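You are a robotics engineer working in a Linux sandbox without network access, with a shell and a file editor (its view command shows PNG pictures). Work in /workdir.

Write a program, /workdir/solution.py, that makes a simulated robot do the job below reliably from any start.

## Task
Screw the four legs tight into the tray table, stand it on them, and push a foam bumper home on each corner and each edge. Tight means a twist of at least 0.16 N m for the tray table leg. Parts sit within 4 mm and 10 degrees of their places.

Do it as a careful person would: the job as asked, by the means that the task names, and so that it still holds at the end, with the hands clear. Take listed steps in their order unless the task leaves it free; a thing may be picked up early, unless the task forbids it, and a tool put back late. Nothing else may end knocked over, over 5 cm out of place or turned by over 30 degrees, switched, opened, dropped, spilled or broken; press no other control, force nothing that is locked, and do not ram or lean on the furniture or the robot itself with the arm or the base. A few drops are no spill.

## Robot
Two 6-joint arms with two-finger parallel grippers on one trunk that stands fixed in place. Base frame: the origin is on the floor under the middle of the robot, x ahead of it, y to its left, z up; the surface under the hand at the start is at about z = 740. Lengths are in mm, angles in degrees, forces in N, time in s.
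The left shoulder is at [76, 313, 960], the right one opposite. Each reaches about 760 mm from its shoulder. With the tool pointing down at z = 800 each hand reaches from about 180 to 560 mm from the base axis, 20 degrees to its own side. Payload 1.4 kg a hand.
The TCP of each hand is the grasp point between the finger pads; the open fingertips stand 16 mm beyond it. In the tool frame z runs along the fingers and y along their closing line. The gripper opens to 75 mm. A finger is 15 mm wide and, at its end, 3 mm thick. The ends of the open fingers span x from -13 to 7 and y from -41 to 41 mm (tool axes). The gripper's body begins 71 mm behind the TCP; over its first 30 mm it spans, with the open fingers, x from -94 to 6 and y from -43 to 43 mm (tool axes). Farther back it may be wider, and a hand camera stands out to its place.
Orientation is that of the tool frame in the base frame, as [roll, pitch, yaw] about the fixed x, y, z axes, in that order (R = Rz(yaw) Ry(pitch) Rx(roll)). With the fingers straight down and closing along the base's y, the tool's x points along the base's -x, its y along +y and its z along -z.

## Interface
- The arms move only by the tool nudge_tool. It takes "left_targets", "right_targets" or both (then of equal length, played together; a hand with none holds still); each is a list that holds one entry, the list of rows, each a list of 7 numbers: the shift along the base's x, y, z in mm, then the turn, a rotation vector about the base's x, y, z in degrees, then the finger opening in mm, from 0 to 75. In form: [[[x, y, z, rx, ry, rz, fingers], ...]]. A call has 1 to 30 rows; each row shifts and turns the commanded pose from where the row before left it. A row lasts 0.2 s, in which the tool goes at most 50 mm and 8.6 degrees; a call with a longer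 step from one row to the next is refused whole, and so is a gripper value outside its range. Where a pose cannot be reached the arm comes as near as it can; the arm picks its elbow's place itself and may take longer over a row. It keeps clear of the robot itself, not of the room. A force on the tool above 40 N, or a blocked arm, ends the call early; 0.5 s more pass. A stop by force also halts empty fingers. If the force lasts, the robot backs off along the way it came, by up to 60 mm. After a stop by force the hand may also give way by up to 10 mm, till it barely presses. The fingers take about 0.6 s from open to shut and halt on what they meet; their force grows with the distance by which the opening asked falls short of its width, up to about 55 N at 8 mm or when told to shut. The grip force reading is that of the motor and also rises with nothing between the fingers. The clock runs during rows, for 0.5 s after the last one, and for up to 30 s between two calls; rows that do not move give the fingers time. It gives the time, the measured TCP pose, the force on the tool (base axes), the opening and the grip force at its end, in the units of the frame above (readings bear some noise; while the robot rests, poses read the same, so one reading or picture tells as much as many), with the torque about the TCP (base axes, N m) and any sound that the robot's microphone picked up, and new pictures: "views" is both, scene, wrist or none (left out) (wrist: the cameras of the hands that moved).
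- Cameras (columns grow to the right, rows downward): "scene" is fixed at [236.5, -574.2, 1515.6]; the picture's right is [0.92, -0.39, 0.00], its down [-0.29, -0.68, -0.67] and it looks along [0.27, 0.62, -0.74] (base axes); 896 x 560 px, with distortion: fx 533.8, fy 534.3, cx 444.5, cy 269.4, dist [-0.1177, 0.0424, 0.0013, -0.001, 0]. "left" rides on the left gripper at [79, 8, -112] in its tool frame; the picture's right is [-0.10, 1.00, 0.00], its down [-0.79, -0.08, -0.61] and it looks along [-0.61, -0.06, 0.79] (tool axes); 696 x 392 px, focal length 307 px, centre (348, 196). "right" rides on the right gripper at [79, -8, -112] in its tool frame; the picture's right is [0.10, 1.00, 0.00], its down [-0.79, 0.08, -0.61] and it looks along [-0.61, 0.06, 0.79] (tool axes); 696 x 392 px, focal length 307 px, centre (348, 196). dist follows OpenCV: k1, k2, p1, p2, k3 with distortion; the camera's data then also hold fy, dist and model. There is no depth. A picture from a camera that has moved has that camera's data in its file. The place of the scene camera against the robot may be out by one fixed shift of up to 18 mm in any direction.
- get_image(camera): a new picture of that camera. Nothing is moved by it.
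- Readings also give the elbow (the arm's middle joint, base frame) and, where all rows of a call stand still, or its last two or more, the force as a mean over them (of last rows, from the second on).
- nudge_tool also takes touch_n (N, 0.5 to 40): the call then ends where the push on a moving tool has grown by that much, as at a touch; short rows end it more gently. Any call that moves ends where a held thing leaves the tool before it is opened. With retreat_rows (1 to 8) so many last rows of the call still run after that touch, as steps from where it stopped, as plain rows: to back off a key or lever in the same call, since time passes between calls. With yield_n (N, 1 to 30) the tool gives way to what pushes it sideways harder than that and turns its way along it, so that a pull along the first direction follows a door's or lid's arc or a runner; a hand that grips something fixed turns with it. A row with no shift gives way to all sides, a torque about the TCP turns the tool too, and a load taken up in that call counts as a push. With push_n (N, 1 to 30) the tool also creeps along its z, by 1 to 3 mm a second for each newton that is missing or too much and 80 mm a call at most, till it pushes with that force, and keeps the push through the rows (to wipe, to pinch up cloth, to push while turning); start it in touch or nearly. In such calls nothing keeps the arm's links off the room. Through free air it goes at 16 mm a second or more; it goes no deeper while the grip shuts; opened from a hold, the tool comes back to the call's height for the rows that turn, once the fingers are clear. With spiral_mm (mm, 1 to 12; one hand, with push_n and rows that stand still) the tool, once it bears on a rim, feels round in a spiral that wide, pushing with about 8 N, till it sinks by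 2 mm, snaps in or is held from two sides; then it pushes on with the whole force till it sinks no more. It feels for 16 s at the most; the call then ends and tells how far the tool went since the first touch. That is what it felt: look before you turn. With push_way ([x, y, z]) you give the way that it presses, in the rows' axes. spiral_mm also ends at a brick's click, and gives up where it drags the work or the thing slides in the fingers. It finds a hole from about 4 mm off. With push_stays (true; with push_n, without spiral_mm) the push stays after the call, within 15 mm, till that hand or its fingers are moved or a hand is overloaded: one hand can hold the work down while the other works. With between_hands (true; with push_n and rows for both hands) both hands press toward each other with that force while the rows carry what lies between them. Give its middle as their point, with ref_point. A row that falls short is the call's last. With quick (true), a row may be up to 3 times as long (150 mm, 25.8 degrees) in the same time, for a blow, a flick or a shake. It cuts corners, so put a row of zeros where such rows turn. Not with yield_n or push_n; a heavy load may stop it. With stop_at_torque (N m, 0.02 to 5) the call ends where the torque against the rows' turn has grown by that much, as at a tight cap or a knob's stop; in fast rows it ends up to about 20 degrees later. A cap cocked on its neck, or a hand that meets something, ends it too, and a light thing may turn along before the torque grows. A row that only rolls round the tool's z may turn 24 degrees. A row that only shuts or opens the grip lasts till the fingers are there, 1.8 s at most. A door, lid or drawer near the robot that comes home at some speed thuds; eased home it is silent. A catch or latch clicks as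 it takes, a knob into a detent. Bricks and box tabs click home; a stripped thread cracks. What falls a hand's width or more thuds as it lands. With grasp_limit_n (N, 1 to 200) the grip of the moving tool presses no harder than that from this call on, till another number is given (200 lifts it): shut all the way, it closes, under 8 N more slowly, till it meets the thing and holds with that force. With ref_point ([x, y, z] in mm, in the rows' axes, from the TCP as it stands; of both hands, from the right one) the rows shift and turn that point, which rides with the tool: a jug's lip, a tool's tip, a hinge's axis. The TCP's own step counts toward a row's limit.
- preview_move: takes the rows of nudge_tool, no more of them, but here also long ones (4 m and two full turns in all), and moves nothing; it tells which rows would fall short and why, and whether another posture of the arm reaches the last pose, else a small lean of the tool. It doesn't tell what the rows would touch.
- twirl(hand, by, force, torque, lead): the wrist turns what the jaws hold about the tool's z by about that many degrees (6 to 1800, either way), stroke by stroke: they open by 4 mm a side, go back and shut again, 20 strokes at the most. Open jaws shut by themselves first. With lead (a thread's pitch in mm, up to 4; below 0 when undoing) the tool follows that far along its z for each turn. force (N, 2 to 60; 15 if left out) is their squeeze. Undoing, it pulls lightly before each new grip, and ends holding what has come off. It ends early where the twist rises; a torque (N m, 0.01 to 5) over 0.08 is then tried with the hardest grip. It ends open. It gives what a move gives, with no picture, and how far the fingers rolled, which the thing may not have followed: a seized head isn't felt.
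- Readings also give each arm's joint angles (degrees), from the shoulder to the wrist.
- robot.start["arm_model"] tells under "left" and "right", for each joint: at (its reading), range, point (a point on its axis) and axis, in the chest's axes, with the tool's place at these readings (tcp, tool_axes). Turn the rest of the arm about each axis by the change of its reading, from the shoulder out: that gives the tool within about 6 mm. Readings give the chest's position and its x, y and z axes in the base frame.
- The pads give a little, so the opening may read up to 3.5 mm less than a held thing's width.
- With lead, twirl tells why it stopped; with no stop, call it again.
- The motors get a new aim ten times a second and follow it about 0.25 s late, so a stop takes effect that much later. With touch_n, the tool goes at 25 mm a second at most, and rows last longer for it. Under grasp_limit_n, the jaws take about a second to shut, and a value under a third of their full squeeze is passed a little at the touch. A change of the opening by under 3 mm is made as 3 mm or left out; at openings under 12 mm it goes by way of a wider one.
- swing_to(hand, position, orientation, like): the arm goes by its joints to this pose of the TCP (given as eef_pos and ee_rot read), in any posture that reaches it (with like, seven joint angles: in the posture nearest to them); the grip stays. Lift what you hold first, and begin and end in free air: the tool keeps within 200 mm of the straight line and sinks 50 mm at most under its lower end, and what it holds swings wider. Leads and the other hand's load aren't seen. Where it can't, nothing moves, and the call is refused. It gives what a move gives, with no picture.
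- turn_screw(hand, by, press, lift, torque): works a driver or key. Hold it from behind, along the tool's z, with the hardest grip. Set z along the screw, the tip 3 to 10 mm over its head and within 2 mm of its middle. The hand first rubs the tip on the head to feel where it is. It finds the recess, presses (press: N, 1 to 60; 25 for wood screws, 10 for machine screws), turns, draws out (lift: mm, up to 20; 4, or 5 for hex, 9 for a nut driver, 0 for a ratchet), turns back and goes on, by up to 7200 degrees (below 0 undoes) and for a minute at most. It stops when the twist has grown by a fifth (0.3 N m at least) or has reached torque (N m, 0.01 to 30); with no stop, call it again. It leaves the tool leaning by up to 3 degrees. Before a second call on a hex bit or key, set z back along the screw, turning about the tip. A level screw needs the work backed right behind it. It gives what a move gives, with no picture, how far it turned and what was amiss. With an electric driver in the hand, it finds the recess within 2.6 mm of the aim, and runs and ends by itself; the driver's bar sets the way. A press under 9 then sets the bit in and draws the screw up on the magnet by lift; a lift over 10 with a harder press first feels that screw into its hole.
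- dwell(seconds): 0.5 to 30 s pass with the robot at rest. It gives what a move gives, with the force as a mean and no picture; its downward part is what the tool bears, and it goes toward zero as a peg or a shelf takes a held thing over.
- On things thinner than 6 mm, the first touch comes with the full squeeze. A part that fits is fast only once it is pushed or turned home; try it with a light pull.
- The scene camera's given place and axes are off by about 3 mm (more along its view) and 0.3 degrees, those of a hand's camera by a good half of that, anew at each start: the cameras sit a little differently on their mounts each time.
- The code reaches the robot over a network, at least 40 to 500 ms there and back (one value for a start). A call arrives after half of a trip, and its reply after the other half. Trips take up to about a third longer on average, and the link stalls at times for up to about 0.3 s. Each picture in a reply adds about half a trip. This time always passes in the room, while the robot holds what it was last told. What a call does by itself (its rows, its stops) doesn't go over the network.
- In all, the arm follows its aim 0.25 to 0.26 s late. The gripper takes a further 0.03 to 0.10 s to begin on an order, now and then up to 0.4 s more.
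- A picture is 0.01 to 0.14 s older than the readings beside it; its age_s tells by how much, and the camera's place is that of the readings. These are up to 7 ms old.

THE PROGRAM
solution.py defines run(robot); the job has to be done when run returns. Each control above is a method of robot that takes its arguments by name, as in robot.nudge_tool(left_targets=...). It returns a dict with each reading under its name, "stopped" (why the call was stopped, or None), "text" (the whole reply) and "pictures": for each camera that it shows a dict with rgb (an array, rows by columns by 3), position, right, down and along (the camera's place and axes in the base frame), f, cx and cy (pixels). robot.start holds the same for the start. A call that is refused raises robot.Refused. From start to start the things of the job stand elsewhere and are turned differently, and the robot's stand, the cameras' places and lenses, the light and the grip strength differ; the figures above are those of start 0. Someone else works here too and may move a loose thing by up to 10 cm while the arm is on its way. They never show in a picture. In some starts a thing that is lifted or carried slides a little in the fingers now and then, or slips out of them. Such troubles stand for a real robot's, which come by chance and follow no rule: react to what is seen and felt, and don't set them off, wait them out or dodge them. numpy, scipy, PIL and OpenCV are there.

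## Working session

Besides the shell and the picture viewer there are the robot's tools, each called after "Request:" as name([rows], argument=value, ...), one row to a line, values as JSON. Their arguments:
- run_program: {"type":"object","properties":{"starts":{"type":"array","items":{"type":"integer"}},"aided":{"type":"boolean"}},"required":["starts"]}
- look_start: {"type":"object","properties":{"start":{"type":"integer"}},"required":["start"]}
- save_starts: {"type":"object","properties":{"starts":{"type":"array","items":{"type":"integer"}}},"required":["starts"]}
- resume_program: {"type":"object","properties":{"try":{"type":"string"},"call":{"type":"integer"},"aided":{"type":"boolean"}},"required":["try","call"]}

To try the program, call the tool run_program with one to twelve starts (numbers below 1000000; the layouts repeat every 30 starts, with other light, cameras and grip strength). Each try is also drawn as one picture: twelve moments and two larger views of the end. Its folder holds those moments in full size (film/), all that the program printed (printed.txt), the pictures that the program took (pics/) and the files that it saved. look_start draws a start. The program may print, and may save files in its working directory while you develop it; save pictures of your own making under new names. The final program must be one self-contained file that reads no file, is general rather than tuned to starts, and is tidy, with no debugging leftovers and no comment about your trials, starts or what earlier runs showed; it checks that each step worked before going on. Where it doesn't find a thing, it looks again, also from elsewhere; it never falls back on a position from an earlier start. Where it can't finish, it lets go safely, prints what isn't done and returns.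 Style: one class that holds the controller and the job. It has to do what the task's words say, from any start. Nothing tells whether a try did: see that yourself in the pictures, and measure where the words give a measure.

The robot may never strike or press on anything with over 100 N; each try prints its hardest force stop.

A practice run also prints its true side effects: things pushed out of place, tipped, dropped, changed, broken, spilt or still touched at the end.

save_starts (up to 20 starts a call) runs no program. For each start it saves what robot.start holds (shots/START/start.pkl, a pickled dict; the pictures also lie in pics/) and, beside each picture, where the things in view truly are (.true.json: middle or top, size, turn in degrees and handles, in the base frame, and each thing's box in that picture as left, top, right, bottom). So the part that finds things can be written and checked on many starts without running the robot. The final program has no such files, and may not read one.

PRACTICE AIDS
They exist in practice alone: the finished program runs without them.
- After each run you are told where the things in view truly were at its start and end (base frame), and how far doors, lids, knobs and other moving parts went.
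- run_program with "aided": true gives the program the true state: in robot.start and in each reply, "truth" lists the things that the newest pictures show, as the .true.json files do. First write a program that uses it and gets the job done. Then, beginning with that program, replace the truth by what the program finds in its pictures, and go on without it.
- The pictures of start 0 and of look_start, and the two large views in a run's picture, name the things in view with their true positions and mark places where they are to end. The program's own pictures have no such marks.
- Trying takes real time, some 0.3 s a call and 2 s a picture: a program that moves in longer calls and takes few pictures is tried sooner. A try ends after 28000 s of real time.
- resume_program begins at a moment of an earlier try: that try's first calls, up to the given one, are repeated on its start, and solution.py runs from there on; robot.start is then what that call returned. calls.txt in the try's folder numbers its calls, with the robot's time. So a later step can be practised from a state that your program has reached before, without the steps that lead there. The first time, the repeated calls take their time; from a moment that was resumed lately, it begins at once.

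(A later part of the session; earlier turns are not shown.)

```bash
cd /workdir; cat src/a_geometry.py
```

```text
"""Assembles a tray table: four legs, a turn onto its feet, eight foam bumpers.

Lengths are in mm, angles in degrees, forces in N.  Poses are 4 x 4 matrices, and most helpers
take whole stacks of them.  One Kalman filter holds the errors of both arms and the poses of all
things; the hand cameras feed it with the outlines that they see.
"""
from types import SimpleNamespace

import cv2
import numpy as np
from scipy import ndimage
from scipy.spatial import ConvexHull
from scipy.spatial.transform import Rotation

RAD = np.pi / 180
X, Y, Z = np.eye(3)

# ---------------------------------------------------------------------------------------- poses


def shift(x, y, z):
    offset = np.stack(np.broadcast_arrays(x, y, z), -1)
    pose = np.tile(np.eye(4), offset.shape[:-1] + (1, 1))
    pose[..., :3, 3] = offset
    return pose


def spin(axis, angle):
    """A turn about the x (0), y (1) or z (2) axis."""
    angle = np.asarray(angle, float) * RAD
    pose = np.tile(np.eye(4), angle.shape + (1, 1))
    i, j = (axis + 1) % 3, (axis + 2) % 3
    pose[..., i, i] = pose[..., j, j] = np.cos(angle)
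    pose[..., j, i] = np.sin(angle)
    pose[..., i, j] = -np.sin(angle)
    return pose


def motion(twist):
    """The pose for a shift and a rotation vector."""
    pose = shift(*twist[:3])
    pose[:3, :3] = Rotation.from_rotvec(twist[3:], degrees=True).as_matrix()
    return pose


def difference(target, pose):
    """The shift and the rotation vector, in base axes, that take pose to target."""
    turn = target[..., :3, :3] @ np.swapaxes(pose[..., :3, :3], -1, -2)
    return np.concatenate([target[..., :3, 3] - pose[..., :3, 3],
                           Rotation.from_matrix(turn).as_rotvec(degrees=True)], -1)


def moved(pose, twist):
    """The pose shifted and turned about its own origin, in base axes."""
    return shift(*pose[:3, 3]) @ motion(np.asarray(twist, float)) @ shift(*-pose[:3, 3]) @ pose


def inverse(pose):
    return np.linalg.inv(pose)


def carry(pose, points):
    return points @ np.swapaxes(pose[..., :3, :3], -1, -2) + pose[..., None, :3, 3]


def adjoint(pose):
    """Takes a twist in the pose's frame to the frame that the pose is given in."""
    matrix = np.kron(np.eye(2), pose[:3, :3])
    matrix[:3, 3:] = np.cross(pose[:3, 3], pose[:3, :3].T).T * RAD
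    return matrix


def length(vectors):
    return np.linalg.norm(vectors, axis=-1)


def unit(vectors):
    return vectors / np.maximum(length(vectors), 1e-9)[..., None]


def heading(vector):
    return np.arctan2(vector[..., 1], vector[..., 0]) / RAD


def wrapped(angle, period=360):
    return (angle + period / 2) % period - period / 2


def aligning(vector, target):
    """The smallest rotation vector that takes one direction to another."""
    axis = np.cross(vector, target)
    return unit(axis) * np.arctan2(length(axis), vector @ target) / RAD


def grid(*values):
    """All combinations of the given values, as one flat array for each."""
    return [axis.ravel().astype(float) for axis in np.meshgrid(*values, indexing="ij")]


# ----------------------------------------------------------------------------------------- arms

HANDS = ("left", "right")
OTHER = {"left": "right", "right": "left"}
SIDE = {"left": 1.0, "right": -1.0}
BASE = {hand: np.array([60.0, 300 * SIDE[hand], 960.0]) for hand in HANDS}
LINKS = ((20, 0, 0), (0, 0, 264), (-60, 0, 245), (0, 0, 74), (0, 0, 0))
AXES = (2, 1, 1, 1, 0, 2)
TCP = (44, 0, 166.3)
LOWEST = np.array([-146, -86, 16, -87.5, -84, -117.0])
HIGHEST = np.array([146, 116, 173, 87.5, 84, 117.0])
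STIFFNESS = np.array([80, 80, 80, 9.5, 9.5, 9.5]) * RAD
FRICTION = np.array([0.4, 1.1, 0.9, 0.7, 0.7, 0.7])
LEAD_ROWS = np.array([0, 0, 0, 1.0, 1.0, 1.0])
FLEX = 0.06

# An arm's errors: joint zeros, sag under weight, backlash, slow drift, its base, its camera.
ZERO, SAG, PLAY, DRIFT, FOOT, MOUNT = (slice(6 * i, 6 * i + 6) for i in range(6))
ERROR_MEAN = np.array([[0, 0, 0, 0, 0, 0], [0, 0.04, -0.05, 0.7, 0.9, 0],
                       [-0.15, -0.08, 0, -0.08, -0.1, -0.29], [0, 0, 0, 0, 0, 0],
                       [0, 0, 0, 0, -0.8, -0.2], [0, 0, 0, 0, 0, 0]]).ravel()
ERROR_SPREAD = np.array([[0.7, 1.2, 1.5, 3.5, 2.8, 2.8], [0.01, 0.08, 0.08, 0.5, 0.5, 0.3],
                         [0.1, 0.1, 0.1, 0.1, 0.1, 0.15], [0.05, 0.06, 0.06, 0.13, 0.13, 0.18],
                         [14, 10, 6, 1, 1, 1], [1.2, 1.2, 1.2, 0.2, 0.2, 0.2]]).ravel()


def chain(hand, joints):
    """The frames of the six joints and of the tool."""
    frames = [shift(*BASE[hand]) @ spin(2, joints[..., 0])]
    for i, link in enumerate(LINKS, 1):
        frames.append(frames[-1] @ shift(*link) @ spin(AXES[i], joints[..., i]))
    return np.stack(frames + [frames[-1] @ shift(*TCP)], -3)


def tool(hand, joints):
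    return chain(hand, joints)[..., 6, :, :]


def solve(hand, pose):
    """The joint angles for a tool pose; a pose that is too far gets a straight elbow."""
    x, y, z = np.moveaxis((pose @ inverse(shift(*TCP)))[..., :3, 3] - BASE[hand], -1, 0)
    swivel = np.arctan2(y, x) / RAD
    local = spin(2, -swivel) @ pose
    pitch = (np.arctan2(local[..., 0, 2], local[..., 2, 2]) / RAD + 60) % 360 - 60
    side = np.arcsin(np.clip(-local[..., 1, 2], -1, 1)) / RAD
    roll = np.arctan2(local[..., 1, 0], local[..., 1, 1]) / RAD
    out, up = np.hypot(x, y) - 20 - 74 * np.sin(pitch * RAD), z - 74 * np.cos(pitch * RAD)
    fore = np.hypot(60, 245)
    bend = np.arccos(np.clip((out ** 2 + up ** 2 - 264 ** 2 - fore ** 2) / (528 * fore), -1, 1))
    shoulder = (np.arctan2(out, up) - np.arctan2(fore * np.sin(bend), 264 + fore * np.cos(bend)))
    shoulder, elbow = shoulder / RAD, (bend + np.arctan2(60, 245)) / RAD
    return np.stack([swivel, shoulder, elbow, pitch - shoulder - elbow, side, roll], -1)


def slack(joints):
    """How far the nearest joint is from its limit."""
    return np.minimum(joints - LOWEST, HIGHEST - joints).min(-1)


def joint_axes(frames):
    return np.stack([frames[..., i, :3, axis] for i, axis in enumerate(AXES)], -2)


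def torques(frames, point, force):
    """The joint torques, in N m, of a force that acts at a point."""
    lever = np.asarray(point)[..., None, :] - frames[..., :6, :3, 3]
    moment = np.cross(lever, np.asarray(force, float)[..., None, :])
    return (joint_axes(frames) * moment).sum(-1) / 1000


def own_weight(frames):
    """The joint torques from the weight of the arm."""
    masses = ((1, 1.5, (0, 0, 132)), (2, 1.0, (-30, 0, 122)), (3, 0.45, (0, 0, 37)),
              (4, 0.4, (0, 0, 15)), (5, 0.75, (8, 0, 65)))
    return sum(torques(frames, (frames[..., link, :, :] @ shift(*middle))[..., :3, 3],
                       -9.81 * mass * Z) * (np.arange(6) <= link) for link, mass, middle in masses)


def from_readings(hand, angles):
    sign = -SIDE[hand]
    return np.array([sign * angles[0], angles[1], angles[3], angles[4],
                     sign * (angles[5] - 90), sign * angles[6]], float)


def read_pose(reply, hand):
    pose = shift(*reply[hand + "_eef_pos"])
    pose[:3, :3] = Rotation.from_euler("xyz", reply[hand + "_ee_rot"], degrees=True).as_matrix()
    return pose


def to_readings(hand, joints):
    sign = -SIDE[hand]
    return [float(angle) for angle in (sign * joints[0], joints[1], 0, joints[2], joints[3],
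                                       sign * joints[4] + 90, sign * joints[5])]


def pointing_down(yaw, lean=0.0, side=0.0):
    """Fingers down with the camera behind them as seen along yaw, leaned by two angles."""
    return spin(2, yaw) @ spin(1, 180 - np.asarray(lean, float)) @ spin(0, side)


# --------------------------------------------------------------------------------------- things

DESK, BOARD_TOP = 740.0, 746.0
PLAIN, BLUE, FOAM, WOOD, LEG_WOOD, DARK, HIDDEN = range(7)
EDGE_BIAS = np.array([0, 1.0, 0.3, -0.15, 0.2, 0.2, 0])
BOARD_HALF, TRAY_HALF = np.array([175.0, 420.0]), np.array([165.0, 115.0, 6.0])
STUDS = np.array([[117, 67, 7.0], [-117, 67, 7], [-117, -67, 7], [117, -67, 7]])
LEG_RADIUS, FOOT_RADIUS, LEG_HALF, STUD_LENGTH, PLATE_RADIUS = 16.0, 14.0, 65.0, 15.0, 20.7
FOAM_BACK, FOAM_LIP, FOAM_HALF = 11.0, 19.0, 16.0
LEG_OPENING, GRASP_OPENING, TOP_GRIP, TRAY_FRICTION, THREAD = 54.0, 45.0, 25.0, 3.5, 4 * 360
TABLE_WEIGHT, TABLE_CENTRE, ON_EDGE, PIVOT_FRICTION = 7.6, np.array([[0, 0, 23.0]]), 104.5, 160.0
TABLE_HEIGHT = BOARD_TOP + 137.3
TABLE_SECTION = np.array([[0, side * y, z] for side in (-1, 1) for y, z in ((115, -6), (115, 6), (81, 137.0))])


def block(xs, ys, zs):
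    return np.stack(grid(xs, ys, zs), -1)


def drum(radii, zs, middle=(0, 0)):
    angles = np.arange(32) * np.pi / 16
    (angle, z), radius = grid(angles, zs), grid(angles, radii)[1]
    return np.stack([middle[0] + radius * np.cos(angle), middle[1] + radius * np.sin(angle), z], -1)


def convex(corners, colour):
    """A convex piece: its planes, and points on its edges with the normals on both sides."""
    hull = ConvexHull(corners)
    samples = []
    for face, neighbours in enumerate(hull.neighbors):
        for k, other in enumerate(neighbours):
            normals = hull.equations[[face, other], :3]
            if other > face and normals[0] @ normals[1] < 0.9999:
                a, b = corners[np.delete(hull.simplices[face], k)]
                count = max(1, round(length(b - a) / 4))
                samples += [[a + (b - a) * (i + 0.5) / count, (b - a) / count, *normals,
                             unit(normals.sum(0))] for i in range(count)]
    middle = corners.mean(0)
    return SimpleNamespace(planes=np.unique(hull.equations.round(4), axis=0), colour=colour,
                           samples=np.array(samples), middle=middle,
                           radius=length(corners - middle).max())


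def plate_rim(centre):
    """The circle where the tray's wood ends at a stud's plate."""
    angle = np.arange(32) * np.pi / 16
    radial = np.stack([np.cos(angle), np.sin(angle), 0 * angle], -1)
    samples = np.stack([centre - Z / 2 + PLATE_RADIUS * radial, np.cross(Z, radial) * 4,
                        0 * radial + Z, 0 * radial, -radial], 1)
    return SimpleNamespace(planes=None, colour=WOOD, samples=samples)


def foam_pieces(end, is_corner=False):
    """Two lips and a back along x; the slot's floor lies at y = 0 and it opens to +y."""
    def line(y, z):
        if not is_corner:
            return [(-end, y, z), (end, y, z)]
        if y >= 0:
            return [(y, y, z), (end, y, z)]
        return [(y * np.sin(a), y * np.cos(a), z) for a in (0, np.pi / 8, np.pi / 4)] + [(end, y, z)]

    cos, sin = np.cos(np.linspace(0, np.pi / 2, 5)), np.sin(np.linspace(0, np.pi / 2, 5))
    lip = np.concatenate([np.c_[10 - FOAM_BACK - 10 * cos, FOAM_HALF - 10 + 10 * sin],
                          np.c_[FOAM_LIP - 4 + 4 * cos, FOAM_HALF - 4 + 4 * sin],
                          np.c_[FOAM_LIP - 4 + 4 * cos, 10 - 4 * sin]])
    back = np.stack(grid((-FOAM_BACK, 0), (-7, 7)), -1)
    return [np.concatenate([line(y, z) for y, z in profile]) for profile in (lip, lip * [1, -1], back)]


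def rolling(table, angles):
    """The poses of the table as it rolls over its long edges and feet, without sliding."""
    poses = [table]
    for turned in table @ spin(0, angles):
        points = carry(turned, TABLE_SECTION)
        lowest = np.argmin(points[:, 2])
        offset = carry(poses[-1], TABLE_SECTION)[lowest] - points[lowest]
        poses.append(shift(*offset[:2], BOARD_TOP - points[lowest, 2]) @ turned)
    return np.array(poses[1:])


def solid(xs, ys, zs, is_round=False, frame=np.eye(4)):
    """A box or an upright drum that the arms keep clear of."""
    spans = np.array([xs, ys, zs], float)
    return SimpleNamespace(frame=frame @ shift(*spans.mean(1)), half=np.ptp(spans, axis=1) / 2,
                           is_round=is_round)


def shape(pieces, solids, rests, spacing=10):
    """A kind of thing.  Rests are the ways it can lie on a level at z = 0."""
    seen = [piece for piece in pieces if piece.colour != PLAIN]
    samples = np.concatenate([piece.samples for piece in seen])
    colours = np.concatenate([[piece.colour] * len(piece.samples) for piece in seen])
    inside = samples[:, 0] - samples[:, 4] * spacing / 4
    if spacing > 30:
        inside[::2] = 0.7 * inside[::2] + 0.3 * inside.mean(0)
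    chosen, distance = [], length(inside)
    for _ in range(56):
        chosen.append(np.argmax(distance))
        distance = np.minimum(distance, length(inside - inside[chosen[-1]]))
    spheres = []
    for part in solids:
        radius = max(part.half.min(), 12 if part.half.max() > 12 else 0)
        centres = block(*(np.linspace(-1, 1, int(np.ceil(span / radius * 1.6)) + 1) * span
                          for span in np.maximum(part.half - radius - 2, 0)))
        spheres.append(np.c_[carry(part.frame, centres), np.full(len(centres), radius + 2)])
    return SimpleNamespace(pieces=pieces, samples=samples, colours=colours, solids=solids,
                           probes=inside[chosen], probe_colours=colours[chosen], rests=rests,
                           spheres=np.concatenate(spheres or [np.zeros((0, 4))]), spacing=spacing)


def make_shapes():
    across, tall, wide = (-FOAM_BACK, FOAM_LIP), (-FOAM_HALF, FOAM_HALF), (-LEG_RADIUS, LEG_RADIUS)
    flat, on_back = shift(0, 0, FOAM_HALF), shift(0, 0, FOAM_BACK) @ spin(0, 90)
    shapes = {}
    for kind, half in (("long bumper", 113), ("short bumper", 63)):
        shapes[kind] = shape([convex(piece, FOAM) for piece in foam_pieces(half)],
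                             [solid((-half, half), across, tall)],
                             [flat, on_back, shift(0, 0, FOAM_LIP) @ spin(0, -90)])
    arm = foam_pieces(49, True)
    shapes["corner bumper"] = shape(
        [convex(piece, FOAM) for piece in arm + [piece[:, [1, 0, 2]] for piece in arm]],
        [solid((-FOAM_BACK, 49), across, tall), solid(across, (-FOAM_BACK, 49), tall)],
        [flat, on_back, shift(0, 0, 47) @ spin(0, -90) @ spin(2, 45)], spacing=8)
    shapes["leg"] = shape(
        [convex(drum((LEG_RADIUS, FOOT_RADIUS), (-LEG_HALF, 53)), LEG_WOOD),
         convex(drum((FOOT_RADIUS + 0.2, FOOT_RADIUS, FOOT_RADIUS - 1.2), (53, 63.8, LEG_HALF)), DARK)],
        [solid(wide, wide, (-LEG_HALF, LEG_HALF), True)],
        [shift(0, 0, 14) @ spin(0, 90), shift(0, 0, 30) @ spin(0, 70), shift(0, 0, 30) @ spin(0, 110),
         shift(0, 0, LEG_HALF), shift(0, 0, LEG_HALF) @ spin(0, 180)])
    slab = np.concatenate([block((-165, 165), (-115, 115), (-4, 4)),
                           block((-163.2, 163.2), (-113.2, 113.2), (-6, 6))])
    shapes["tray"] = shape(
        [convex(slab, WOOD)] + [convex(drum([PLATE_RADIUS] * 2, (6, 7), stud), PLAIN) for stud in STUDS]
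        + [plate_rim(stud) for stud in STUDS],
        [solid((-165, 165), (-115, 115), (-6, 6))]
        + [solid((x - 4, x + 4), (y - 4, y + 4), (z, z + STUD_LENGTH), True) for x, y, z in STUDS],
        [shift(0, 0, 6)], spacing=22)
    shapes["board"] = shape([convex(block((-175, 175), (-420, 420), (-6, 0)), BLUE)], [],
                            [np.eye(4)], spacing=40)
    sheet = shift(-96, 0, DESK - BOARD_TOP) @ spin(1, 26.8)
    drawings = ([(193, 193), (155, 224), (76, 193), (113, 163)], [(47, 90), (16, 108), (-46, 84), (-22, 63)],
                [(-85, 100), (-185, 100), (-185, 32), (-85, 32)])
    shapes["leaflet"] = shape(
        [convex(carry(sheet, block((0.5, 1), (-210, 210), (0, 297))), PLAIN)]
        + [convex(carry(sheet, np.array([(x, y, z) for x in (0, 0.3) for y, z in drawing])), WOOD)
           for drawing in drawings],
        [solid((-2, 70), (-211, 211), (-40, 298), frame=sheet)], [np.eye(4)], spacing=25)
    return shapes


SHAPES = make_shapes()
PARTS = (["tray"] + [f"{kind} {i + 1}" for kind, count in
                     (("long bumper", 2), ("short bumper", 2), ("corner bumper", 4), ("leg", 4))
                     for i in range(count)])
EDGES, CORNERS, LEGS = PARTS[1:5], PARTS[5:9], PARTS[9:]
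```

```bash
cd /workdir; cat src/e_motion.py
```

```text
    # ------------------------------------------------------------------------------------ moving

    def read(self, reply):
        for hand, arm in self.arms.items():
            joints, finer = from_readings(hand, reply[hand + "_joint angles"]), solve(hand, read_pose(reply, hand))
            joints = finer if np.abs(finer - joints).max() < 0.4 else joints
            arm.width = reply[hand + "_grip_width"]
            if np.abs(joints - arm.joints).max() + np.abs(arm.command - joints - arm.lag).max() > 0.02:
                self.set_joints(hand, joints, arm.command - joints)

    def take_over(self, hand):
        """Commands the arm to where it is, so that its command is known again."""
        arm = self.arms[hand]
        arm.command = arm.aim = np.clip(arm.joints, LOWEST, HIGHEST)
        arm.load, arm.way, arm.lag, arm.placed = np.zeros(6), np.zeros(6), np.zeros(6), None
        pose = tool(hand, arm.command)
        angles = Rotation.from_matrix(pose[:3, :3]).as_euler("xyz", degrees=True)
        try:
            self.read(self.robot.swing_to(hand=hand, position=pose[:3, 3].tolist(),
                                          orientation=angles.tolist(),
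                                          like=to_readings(hand, arm.command)))
        except self.robot.Refused:
            pass

    def rows_for(self, tracks, hold, stretch=1):
        """Turns tracks of aims and loads into rows that make up for friction and the slow wrist."""
        commands = {}
        for hand, track in tracks.items():
            arm = self.arms[hand]
            track = np.concatenate([track, track[-1:].repeat(hold, 0)])
            steps = np.diff(track, axis=0)[:, :6]
            lead = np.concatenate([(steps[:-1] + steps[1:]) / 2, np.zeros((1, 6))]) * LEAD_ROWS
            commands[hand] = [arm.command]
            for point, step, ahead in zip(track[1:], steps, lead):
                arm.way = np.where(np.abs(step) > 0.01, np.sign(step), arm.way)
                commands[hand].append(np.clip(
                    point[:6] + point[6:] + ahead + arm.bias + arm.way * arm.friction, LOWEST, HIGHEST))
            arm.aim, arm.load, arm.command = track[-1, :6], track[-1, 6:], commands[hand][-1]
        for _ in range(6):
            poses = {hand: tool(hand, np.array(joints)) for hand, joints in commands.items()}
            rows = {hand: difference(pose[1:], pose[:-1]) for hand, pose in poses.items()}
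            too_long = np.any([(length(row[:, :3]) > 49 * stretch) | (length(row[:, 3:]) > 8.5 * stretch)
                               for row in rows.values()], 0)
            if not too_long.any():
                break
            for joints in commands.values():
                for i in np.flatnonzero(too_long)[::-1]:
                    joints.insert(i + 1, (joints[i] + joints[i + 1]) / 2)
        return {hand: np.c_[row, np.full(len(row), self.arms[hand].opening)] for hand, row in rows.items()}

    def send(self, rows, **options):
        """Plays rows; after a stop, takes the arms over where they are.  Tells why it stopped."""
        count = len(next(iter(rows.values())))
        for first in range(0, count, 30):
            targets = {hand + "_targets": [row[first:first + 30].tolist()] for hand, row in rows.items()}
            self.reply = self.robot.nudge_tool(**targets, **options)
            self.read(self.reply)
            if self.reply["stopped"]:
                reply = self.reply
                for hand in rows:
                    self.take_over(hand)
                return reply["stopped"]
        return None

    def drive(self, paths, pace=1.0, hold=1, loads=None, fingers=(None, None), **options):
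        """Moves arms together through joint angles.

        Loads are command offsets that make forces; fingers are openings for before and after.
        """
        points = {}
        for hand, path in paths.items():
            arm, path = self.arms[hand], np.reshape(path, (-1, 6))
            load = np.broadcast_to(0 if loads is None else loads[hand], path.shape)
            start = np.r_[arm.joints if loads is None else arm.aim, arm.load]
            points[hand] = np.vstack([start, np.c_[path, load]])
            arm.opening = arm.opening if fingers[0] is None else float(fingers[0])
        rows_needed = 1e-3
        for hand, track in points.items():
            poses = tool(hand, track[:, :6] + track[:, 6:])
            steps = difference(poses[1:], poses[:-1])
            rows_needed = np.maximum(rows_needed, np.max(
                [length(steps[:, :3]) / 38, length(steps[:, 3:]) / 6.5,
                 np.abs(np.diff(track, axis=0)).max(1) / 7], 0) / pace)
        clock = np.r_[0, np.cumsum(rows_needed)]
        parts, is_quick = int(np.ceil(clock[-1] / 23)), bool(pace > 1.1)
        before = {hand: self.arms[hand].joints for hand in paths}
        for part in range(parts):
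            count = int(np.ceil(clock[-1] / parts * 1.1 + min(clock[-1], 1.5) - 0.3)) or 1
            speeds = np.minimum(np.minimum(np.arange(count) + 1, count - np.arange(count)), 2.5)
            times = (part + np.r_[0, np.cumsum(speeds)] / speeds.sum()) * clock[-1] / parts
            tracks = {hand: np.transpose([np.interp(times, clock, column) for column in track.T])
                      for hand, track in points.items()}
            rows = self.rows_for(tracks, hold if part == parts - 1 else 0, 3 if is_quick else 1)
            for hand in paths:
                if part == 0 and fingers[0] is not None:
                    rows[hand] = np.vstack([self.finger_row(hand, fingers[0]), rows[hand]])
                if part == parts - 1 and fingers[1] is not None:
                    rows[hand] = np.vstack([rows[hand], self.finger_row(hand, fingers[1])])
            stopped = self.send(rows, **options, **({"quick": True} if is_quick else {}))
            if stopped:
                raise RuntimeError(f"a move was stopped: {stopped}")
        if loads is None and hold >= 2 and fingers[1] is None:
            for hand in paths:
                self.learn_friction(hand, before[hand])

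    def learn_friction(self, hand, before):
        arm = self.arms[hand]
        miss = np.clip(arm.aim - arm.joints, -0.8, 0.8) * (np.abs(arm.aim - before) > 0.05)
        arm.bias = np.clip(arm.bias + 0.55 * miss, -2.5, 2.5)
        arm.friction = np.clip(arm.friction + 0.3 * miss * arm.way, 0.4 * FRICTION, 1.8 * FRICTION)

    def settle(self, hand, pose, tolerance=1.0, point=(0, 0, 0), tries=4):
        """Corrects the tool till a point that rides on it is in place; gives the miss that is left."""
        arm, tip = self.arms[hand], shift(*point)
        for attempt in range(tries + 1):
            miss = difference(pose @ tip, self.place(hand) @ tip)
            miss = max(length(miss[:3]), length(miss[3:]))
            if miss < tolerance or attempt == tries:
                return miss
            goal = self.joints_for(hand, pose, arm.lag)
            worth_it = np.abs(goal - arm.joints) > np.array([6, 7, 7, 10, 10, 20]) * tolerance / 100
            before = arm.joints
            self.send(self.rows_for({hand: np.c_[[np.where(worth_it, before, arm.aim),
                                                  np.where(worth_it, goal, arm.aim)], np.zeros((2, 6))]}, 2))
            self.learn_friction(hand, np.where(worth_it, before, arm.aim))

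    def glide(self, hand, poses, pace=0.4, hold=2, **options):
        """Moves the tool straight to a pose, or through several."""
        if poses.ndim == 2:
            poses = straight(self.place(hand), poses, 4)
        self.drive({hand: self.joint_path(hand, poses)}, pace, hold, **options)

    def joint_path(self, hand, poses, loads=0.0):
        """The readings along a way, with the backlash that each joint's direction brings."""
        arm = self.arms[hand]
        steps = np.diff(self.joints_for(hand, np.concatenate([[self.place(hand)], poses])), axis=0)
        ways = np.where(np.abs(steps) > 0.02, np.sign(steps), arm.way)
        return self.joints_for(hand, poses, ways * arm.friction + loads)

    def exert(self, moves, pace=0.4, hold=1, **options):
        """Moves tools together; moves gives each hand's poses, and the forces and moments to exert there."""
        paths, loads = {}, {}
        for hand, (poses, forces, *moments) in moves.items():
            frames = chain(hand, self.joints_for(hand, poses))
            twisting = sum((joint_axes(frames) * moment[..., None, :]).sum(-1) for moment in moments)
            loads[hand] = (torques(frames, frames[:, 6, :3, 3], forces) + twisting) / STIFFNESS
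            paths[hand] = self.joint_path(hand, poses, loads[hand])
        self.drive(paths, pace, hold, loads, **options)

    def relax(self, *hands):
        """Takes the strain out of arms that press on something."""
        for hand in hands:
            self.arms[hand].way = np.zeros(6)
        self.drive({hand: self.arms[hand].joints for hand in hands})

    def finger_row(self, hand, opening):
        self.arms[hand].opening = float(opening)
        return np.array([[0] * 6 + [opening]], float)

    def grip(self, hand, opening, **options):
        """Sets the fingers and gives the width that they come to."""
        self.send({hand: self.finger_row(hand, opening)}, **options)
        return self.arms[hand].width

    def pictures(self, *hands):
        self.send({hand: self.finger_row(hand, self.arms[hand].opening) for hand in hands}, views="wrist")
        return [self.view_of(hand, self.reply["pictures"][hand]) for hand in hands]

    def look(self, hand):
        """Takes a picture and tells how well it bears out each thing."""
        return self.absorb(self.pictures(hand)[0])

    # ---------------------------------------------------------------------------------- planning

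    def riders(self, name):
        """All things that move with this hand or thing."""
        return [rider for child, thing in self.things.items() if thing.parent == name
                for rider in [child] + self.riders(child)]

    def spheres_of(self, names, frame=None):
        """The spheres that cover these things, in the frame of a hand, a thing or the base."""
        return np.concatenate([np.zeros((0, 4))] + [
            placed_spheres(inverse(self.place(frame)) @ self.place(name),
                           SHAPES[self.things[name].kind].spheres) for name in names])

    def spheres_now(self, hand):
        return arm_spheres(self.arm_now(hand)[0], self.arms[hand].width)

    def gap_from(self, names, spheres):
        """The least distance of each set of spheres from these things."""
        flat, gaps = spheres.reshape(-1, 4), [np.full(spheres.shape[:-1], 99.0)]
        low, high = (flat[:, :3] - flat[:, 3:]).min(0), (flat[:, :3] + flat[:, 3:]).max(0)
        for name in names:
            pose = self.place(name)
            for part in SHAPES[self.things[name].kind].solids:
                middle = (pose @ part.frame)[:3, 3]
                if length(middle - np.clip(middle, low, high)) < length(part.half) + 40:
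                    gaps.append(gap_to(part, pose, spheres))
        return np.min(gaps, (0, -1))

    def clearance(self, spheres, ignore=(), floor=True):
        """The least distance of each set of spheres from the things, the desk and the robot's stand."""
        gaps = [gap_to(part, np.eye(4), spheres) for part in ROBOT_SOLIDS]
        if floor:
            board = np.abs(spheres[..., :2] - self.place("board")[:2, 3])
            level = np.where((board < BOARD_HALF + 3 + spheres[..., 3:]).all(-1), BOARD_TOP, DESK)
            gaps.append(spheres[..., 2] - spheres[..., 3] - level)
        names = [name for name in self.things if name not in ignore]
        return np.minimum(np.min(gaps, (0, -1)), self.gap_from(names, spheres))

    def spheres_at(self, hand, joints, opening):
        spheres = arm_spheres(self.frames(hand, joints), opening)
        spheres[..., 3] += np.clip(spheres[..., 3] - 6, 0, 4)
        return spheres

    def arm_clearance(self, hand, joints, opening, ignore=(), other=True):
        """The clearance of an arm at these readings; what it holds isn't counted."""
        spheres = self.spheres_at(hand, joints, opening)
        gaps = self.clearance(spheres, list(ignore) + self.riders(hand))
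        if other:
            gaps = np.minimum(gaps, between(spheres[..., ::2, :], self.spheres_now(OTHER[hand])[::2]) - 25)
        return gaps

    def way_clearance(self, hand, joints):
        """The clearance of an arm and of what it holds, at each of these readings."""
        arm, riders = self.arms[hand], self.riders(hand)
        gaps = self.arm_clearance(hand, joints, max(arm.width, arm.opening))
        if riders:
            spheres = placed_spheres(self.frames(hand, joints)[..., 6, :, :], self.spheres_of(riders, hand))
            gaps = np.minimum(gaps, self.clearance(spheres, riders))
            gaps = np.minimum(gaps, between(spheres, self.spheres_now(OTHER[hand])[::2]) - 15)
        return gaps

    def route(self, hand, goal):
        """A path of joint angles to the goal that keeps clear of everything, or None."""
        start = self.arms[hand].joints
        ends = np.array([start, goal])
        end_gaps, poses = self.way_clearance(hand, ends), self.frames(hand, ends)[:, 6]

        def raised(end, height, back=0):
            shares = np.array([1, 0.75, 0.5])
            options = self.joints_for(hand, shift(0, 0, height * shares) @ poses[end] @ shift(0, 0, -back * shares))
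            fine = slack(options) > -25
            return np.clip(options[np.argmax(fine)], LOWEST + 2, HIGHEST - 2) if fine.any() else ends[end]

        detours = [[]] + [[raised(0, first), raised(1, second)] for first, second in
                          ((40, 40), (100, 40), (40, 100), (100, 100), (170, 170))]
        for count in range(120):
            lifts = self.random.uniform(-20, (140, 70), (2, 2)).clip(0)
            middle = (start + goal) / 2 + self.random.normal([0, -20, -10, 0, 0, 0], [15, 15, 15, 15, 15, 30])
            detours.append([raised(0, *lifts[0]), *[np.clip(middle, LOWEST + 5, HIGHEST - 5)] * (count % 2),
                            raised(1, *lifts[1])])
        best, least = None, -8
        for detour in detours:
            path = subdivided(np.array([start, *detour, goal]), 2.5)
            run = np.r_[0, np.cumsum(length(np.diff(tool(hand, path)[:, :3, 3], axis=0)))]
            needed = np.minimum(22, np.minimum(end_gaps[0] - 2 + run / 6, end_gaps[1] - 2 + (run[-1] - run) / 6))
            spare = (self.way_clearance(hand, path) - needed).min()
            if spare > least:
                best, least = path[1:], spare
            if spare >= 0:
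                break
        return best

    def travel(self, hand, goal, hold=1):
        """Takes an arm to these joint angles, moving the other one out of the way if need be."""
        other = OTHER[hand]
        may_move = not self.arms[other].held
        if may_move and between(self.spheres_at(hand, goal, 50), self.spheres_now(other)) < 90:
            self.park(other)
        path = self.route(hand, goal)
        if path is None and may_move:
            self.park(other)
            path = self.route(hand, goal)
        if path is None:
            raise RuntimeError(f"the {hand} arm has no free way")
        self.drive({hand: path}, 1.0 if self.arms[hand].held else 1.4, hold)

    def is_parked(self, hand):
        return np.abs(self.arms[hand].joints - PARKED * MIRROR[hand]).max() < 6

    def park(self, hand):
        if not self.is_parked(hand):
            path = self.route(hand, PARKED * MIRROR[hand])
            if path is None:
                raise RuntimeError(f"the {hand} arm has no free way back")
            self.drive({hand: path}, 1.4, hold=0)

    def rate(self, hand, poses):
        """The joint angles for sequences of poses, and how awkward each is: infinite if out of reach."""
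        rough = solve(hand, inverse(self.footing(hand)) @ poses) - self.arms[hand].errors[ZERO]
        room = slack(rough).min(-1)
        cost = (np.maximum(9 - room, 0) ** 2 / 20 + (np.abs(rough[..., 4]).max(-1) / 70) ** 4
                + (np.abs(rough[..., 5]).max(-1) / 130) ** 2)
        return rough, np.where(room > 2.5, cost, np.inf)

    def feasible(self, hand, poses, costs, opening, ignore=(), margin=2.5, enough=40, carried=None):
        """The costs of sequences of poses, with awkwardness and closeness added; the cheapest only.

        Carried gives things that move along, and their motion at each pose of the sequence.
        """
        costs, checked = costs + self.rate(hand, poses)[1], np.full(len(poses), np.inf)
        order = np.argsort(costs)[:min(3000, np.isfinite(costs).sum())]
        batch = max(20, 500 // poses.shape[1])
        for first in range(0, len(order), batch):
            chosen = order[first:first + batch]
            spheres = self.spheres_at(hand, self.joints_for(hand, poses[chosen]), opening)
            gaps = self.clearance(spheres, [*ignore, *self.riders(hand), *(carried[0] if carried else ())])
            if carried:
                gaps = np.minimum(gaps, self.gap_from(carried[0], placed_spheres(inverse(carried[1]), spheres)))
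            gaps = gaps.min(-1)
            checked[chosen] = np.where(gaps > margin, costs[chosen] + 4 / np.maximum(gaps, 1), np.inf)
            if np.isfinite(checked).sum() >= enough:
                break
        return checked

    # ----------------------------------------------------------------------------------- finding

    def survey(self):
        """Looks over the desk from several sides, finds all things and calibrates the arms."""
        for hand in HANDS:
            self.take_over(hand)
            self.arms[hand].opening = 0.0
        views = []
        for joints in SURVEY:
            self.drive({hand: joints * MIRROR[hand] for hand in HANDS}, hold=2)
            views += self.pictures(*HANDS)
        if not self.search("board", views):
            raise RuntimeError("the work board was not found")
        for name in PARTS[:1] + ["leaflet"] + PARTS[1:]:
            self.search(name, views)
        self.revisit(views, list(self.things))
        self.views = views
```

```bash
cd /workdir; cat src/c_clearance.py src/f_handling.py
```

```text
# ------------------------------------------------------------------------------------ clearance

# Spheres as (x, z, radius) in a finger's plane, and as (x, y, z, radius) in the frames of the links.
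FINGER_SPHERES = np.array([
    [-2, 14, 1.6], [6, 14, 1.6], [-8, 5, 2], [6, 5, 2], [-13, -3, 2.3], [5.5, -3, 2.3],
    [-19, -12, 2.8], [-7, -12, 2.8], [5, -12, 2.8], [-29, -28, 6], [-13, -28, 6], [2, -28, 6],
    [-42, -50, 11], [-22, -50, 11], [-3, -50, 11], [-64, -64, 11], [-84, -68, 11]])
BODY_SPHERES = np.array([[x, y, -86, 17] for x in (-79, -44, -9) for y in (-28, 0, 28)]
                        + [[-44, 0, -122, 34], [15, 0, -125, 16], [48, 0, -125, 16], [88, 0, -125, 30]])
LINK_SPHERES = {1: np.array([[0, 0, z, 48] for z in (135, 200, 264)]),
                2: np.array([[-60, 0, z, 40] for z in (20, 75, 130, 185, 240)]),
                3: np.array([[0, 0, 37, 38], [-35, 0, 70, 34], [0, 0, 74, 38]])}


def hand_spheres(opening):
    """The spheres, as rows of place and radius, that cover a hand; the fingers' come first."""
    x, z, radius = FINGER_SPHERES.T
    return np.concatenate([np.c_[x, side * (opening / 2 + radius), z, radius] for side in (-1, 1)]
                          + [BODY_SPHERES])


def arm_spheres(frames, opening):
    groups = {6: hand_spheres(opening), **LINK_SPHERES}
    return np.concatenate([placed_spheres(frames[..., link, :, :], spheres)
                           for link, spheres in groups.items()], -2)


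def placed_spheres(pose, spheres):
    centres = carry(pose, spheres[..., :3])
    return np.concatenate([centres, np.broadcast_to(spheres[..., 3:], centres.shape[:-1] + (1,))], -1)


ROBOT_SOLIDS = [solid((-100, 174), (-440, 440), (780, 860))] + [
    solid((10, 110), (y - 50, y + 50), (860, 985), True) for y in (-300, 300)]


def gap_to(part, pose, spheres):
    """The distance of each sphere from a solid of a thing that has this pose."""
    local = np.abs(carry(inverse(pose @ part.frame), spheres[..., :3]))
    excess = local - part.half
    if part.is_round:
        excess = np.stack([length(local[..., :2]) - part.half[0], excess[..., 2]], -1)
    return length(np.maximum(excess, 0)) + np.minimum(excess.max(-1), 0) - spheres[..., 3]


def between(first, second):
    """The least distance between two sets of spheres."""
    offsets = first[..., :, None, :] - second[..., None, :, :] * [1, 1, 1, -1]
    return (length(offsets[..., :3]) - offsets[..., 3]).min((-1, -2))


def subdivided(path, step):
    """A path of joint angles with no joint moving by more than step from point to point."""
    counts = np.ceil(np.abs(np.diff(path, axis=0)).max(1) / step + 1e-6).astype(int)
    return np.concatenate([path[:1]] + [np.linspace(a, b, count + 1)[1:]
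                                        for a, b, count in zip(path, path[1:], counts)])


def straight(start, end, count):
    """Poses on the straight way from start, which is left out, to end."""
    twist = difference(end, start)
    return np.array([moved(start, twist * (i + 1) / count) for i in range(count)])


WITHDRAWING = shift(0, 0, np.array([0, -45]))
MIRROR = {"left": np.ones(6), "right": np.array([-1, 1, 1, 1, -1, -1.0])}
PARKED = np.array([35, -15, 100, 80, 0, 0.0])
SURVEY = np.array([[-30, 0, 90, 80, 0, 0], [-25, 27, 62, 80, -40, 100], [30, 15, 90, 80, 20, 60],
                   [15, 15, 90, 80, 40, -60], [-15, 30, 75, 80, -40, -100.0]])



    def viewpoint(self, hand, points, ignore, away=170, facing=None, unlike=None):
        """Joint angles from which the hand's camera sees these points well, and their cost."""
        arm, middle, count = self.arms[hand], points.mean(0), 5000
        spots = middle + self.random.uniform((-260, -260, 30), (200, 260, 280), (count, 3))
        yaw, lean, side, roll = self.random.uniform((-25, -5, -30, -110), (25, 60, 30, 110), (count, 4)).T
        poses = shift(*spots.T) @ pointing_down(heading(spots - BASE[hand]) + yaw, lean, side) @ spin(2, roll)
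        joints, costs = self.rate(hand, poses[:, None])
        joints, costs, cameras = (part[np.isfinite(costs)] for part in (joints[:, 0], costs, poses @ arm.lens))
        mask = gripper_mask(hand, arm.opening, arm.size)
        mask[:12] = mask[:, :20] = mask[:, -20:] = True
        shown = sample(mask.astype(np.uint8), project(arm, cameras, points), smooth=False, border=1) == 0
        eyes = cameras[:, :3, 3]
        costs = costs / 4 + np.abs(length(eyes - middle) - away) / 60 + np.abs(joints - arm.joints).max(1) / 60
        if facing is not None:
            costs += 8 * np.maximum(0.72 - unit(eyes - middle) @ facing, 0)
        if unlike is not None:
            costs += 8 * np.maximum(unit(eyes - middle) @ unit(unlike - middle) - 0.75, 0)
        best = np.argsort(costs - 12 * shown.mean(1))[:80]
        if not len(best):
            return None, np.inf
        spheres = self.spheres_of([name for name in self.things if name not in ignore])
        sight = points - eyes[best, None]
        offsets = spheres[:, :3] - eyes[best, None]
        along = np.clip(unit(sight) @ np.swapaxes(offsets, 1, 2), 0, length(sight)[..., None] - 8)
        misses = length(offsets[:, None] - along[..., None] * unit(sight)[:, :, None]) - spheres[:, 3] + 3
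        costs = costs[best] + 12 * (1 - (shown[best] & (misses.min(2) > 0)).mean(1))
        costs[self.arm_clearance(hand, joints[best], arm.opening, other=False) < 28] = np.inf
        return joints[best[np.argmin(costs)]], costs.min()

    def look_at(self, points, ignore, hands=HANDS, **wishes):
        """Looks at some points with whichever free hand sees them best."""
        options = {hand: self.viewpoint(hand, points, ignore, **wishes)
                   for hand in hands if not self.arms[hand].held}
        hand = min(options, key=lambda hand: options[hand][1])
        if not np.isfinite(options[hand][1]):
            raise RuntimeError("no place to look from")
        self.travel(hand, options[hand][0], hold=2)
        return self.look(hand)

    def inspect(self, name, **wishes):
        """Looks at a thing; tells whether it is where it was believed to be."""
        points = carry(self.place(name), SHAPES[self.things[name].kind].probes[:14])
        return self.is_seen(name, self.look_at(points, [name] + self.riders(name), **wishes))

    def is_seen(self, name, support):
        return name in support and support[name].share > 0.62 and support[name].worst > 0.45

    def find(self, name):
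        """Looks for a thing that isn't where it was: near its last place, then all over the desk."""
        last, views = self.place(name)[:3, 3] * [1, 1, 0] + BOARD_TOP * Z, self.views[-1:]
        self.put(name, shift(*last - 100 * Z), np.ones(6))
        self.things[name].lost = True
        board = self.place("board")[:3, 3]
        spots = [last, last] + sorted((board + [x, y, 0] for x in (-80, 150) for y in (330, 0, -330)),
                                      key=lambda spot: length(spot - last))
        for spot in spots:
            eye = self.camera(views[-1].hand)[:3, 3] if views else None
            self.look_at(spot + block((-110, 0, 110), (-110, 0, 110), [15]), [name], away=300, unlike=eye)
            views.append(self.views[-1])
            if len(views) > 1 and self.search(name, views) and self.inspect(name):
                return
        self.things[name].lost = True
        raise RuntimeError(f"the {name} was not found")

    def confirm(self, name, **wishes):
        """Makes sure of where a thing is."""
        if self.things[name].lost or not self.inspect(name, **wishes) and not self.inspect(name):
            self.find(name)

    # ---------------------------------------------------------------------------------- handling

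    def resting_places(self, name, rests, room):
        """Poses in which a thing could be put down on the board or the tray, with room round it."""
        kind, board = SHAPES[self.things[name].kind], self.place("board")
        spots = carry(board, block(np.arange(-150, 151, 25), np.arange(-400, 401, 25), [50]))
        spots[:, 2] = self.ground(spots)
        poses = (shift(*spots.T)[:, None] @ rests).reshape(-1, 4, 4)
        spheres = placed_spheres(poses, kind.spheres[::2])
        rim = (spheres[:, :, None, :3] + 26 * block((-1, 1), (-1, 1), [0])).reshape(len(poses), -1, 3)
        is_level = np.abs(self.ground(rim * [1, 1, 0] + 999 * Z) - spots[:, 2:].repeat(len(rests), 0)) < 1
        studs = np.c_[carry(self.place("tray"), STUDS), np.full(4, 8)]
        gaps = np.minimum(self.clearance(spheres, [name, "tray"], floor=False), between(spheres, studs))
        return poses[is_level.all(1) & (gaps > room)]

    def off_the_ground(self, name, grasps, opening):
        """How far each grasp has to be drawn back for the hand to stay off the ground."""
        poses = self.place(name) @ grasps
        spheres = placed_spheres(poses, hand_spheres(opening))
        lowest = (spheres[..., 2] - spheres[..., 3] - self.ground(spheres[..., :3])).min(-1)
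        return np.maximum(2.6 - lowest, 0) / np.maximum(-poses[:, 2, 2], 0.05)

    def plan_move(self, name, hands, grasps, costs, opening, targets, target_costs):
        """The best hand, grasp and target for moving a thing, or None."""
        best, least = None, np.inf
        for hand in hands if len(targets) else ():
            variety = self.random.uniform(0, 8, len(grasps))
            picks = self.feasible(hand, (self.place(name) @ grasps)[:, None] @ WITHDRAWING, costs + variety,
                                  opening, [name], margin=1.5, enough=250) - variety
            fine = np.flatnonzero(np.isfinite(picks))
            if not len(fine):
                continue
            grasp, target = self.random.choice(fine, 30000), self.random.integers(len(targets), size=30000)
            poses = targets[target] @ grasps[grasp]
            poses = np.concatenate([poses[:, None] @ WITHDRAWING, shift(0, 0, 30) @ poses[:, None]], 1)
            totals = self.feasible(hand, poses, picks[grasp] + target_costs[target], opening, [name], 1.5)
            i = np.argmin(totals)
            if totals[i] < least:
                least = totals[i]
                best = SimpleNamespace(hand=hand, grasp=grasps[grasp[i]], target=targets[target[i]], cost=least)
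        return best

    def reach(self, hand, name, grasp, opening, back=WITHDRAWING[1]):
        """Brings the open fingers round a thing; the grasp is given in the thing's frame."""
        self.arms[hand].opening = opening
        before = self.place(name) @ grasp
        self.travel(hand, self.joints_for(hand, before @ back), hold=2)
        support = self.look(hand)
        if name in support and support[name].share < 0.45 and self.things[name].seat is None:
            self.things[name].lost = True
        if self.things[name].lost:
            raise RuntimeError(f"the {name} is not where it was")
        pose = self.place(name) @ grasp
        miss = difference(pose, before)
        if length(miss[:3]) > 9 or length(miss[3:]) > 10:
            raise RuntimeError(f"the {name} has moved")
        self.glide(hand, straight(pose @ back, pose, 4), 0.5)

    def clasp(self, hand, name, width, squeeze=200):
        """Shuts the fingers on a thing that is this wide."""
        if abs(self.grip(hand, 0, grasp_limit_n=squeeze) - width + 1) > 4:
            self.release(hand, width + 20)
            self.loosen(name, (6, 6, 1, 2, 2, 6))
            raise RuntimeError(f"the {hand} hand missed the {name}")
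        self.arms[hand].held = name

    def pick_up(self, hand, name, grasp, opening, width, squeeze=200):
        """Grips a thing, lifts it and sees how it sits in the fingers."""
        self.reach(hand, name, grasp, opening)
        self.clasp(hand, name, width, squeeze)
        self.attach(name, hand)
        self.loosen(name, (0.7, 3, 0.7, 4, 1, 4), self.place(hand))
        self.constrain(name, hand, self.place(hand), difference(np.eye(4), self.things[name].pose @ grasp),
                       [np.inf, 0.3, np.inf, 0.3, np.inf, 0.3])
        self.glide(hand, shift(0, 0, 35) @ self.place(hand), 0.5)

    def holding(self, hand, pose):
        """The pose of the tool that gives the thing in it this pose."""
        return pose @ inverse(self.things[self.arms[hand].held].pose)

    def check_hold(self, hand):
        """Looks at what the hand holds, which may have slid in the fingers."""
        name = self.arms[hand].held
        self.loosen(name, (0.5, 0.1, 0.5, 0.1, 0.7, 0.1), self.place(hand))
        self.look(hand)
        if self.arms[hand].width < 3:
            raise RuntimeError(f"the {name} slipped out of the fingers")

    def set_down(self, hand, target, opening):
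        """Puts down what the hand holds."""
        name = self.arms[hand].held
        self.travel(hand, self.joints_for(hand, self.holding(hand, shift(0, 0, 25) @ target)), hold=2)
        self.check_hold(hand)
        self.glide(hand, self.holding(hand, shift(0, 0, np.array([12, 5, 0, -2.5])) @ target), 0.3)
        self.attach(name, None)
        self.loosen(name, (1.5, 1.5, 2, 3, 3, 3))
        self.release(hand, opening)
        if abs(target[2, 2]) > 0.99:
            self.stands_upright(name)
        else:
            self.touches_ground(name)

    def release(self, hand, opening, back=WITHDRAWING[1]):
        """Opens the fingers and draws them back."""
        self.arms[hand].held = None
        self.glide(hand, self.place(hand) @ back, 0.7, hold=0, fingers=(opening, None))
```

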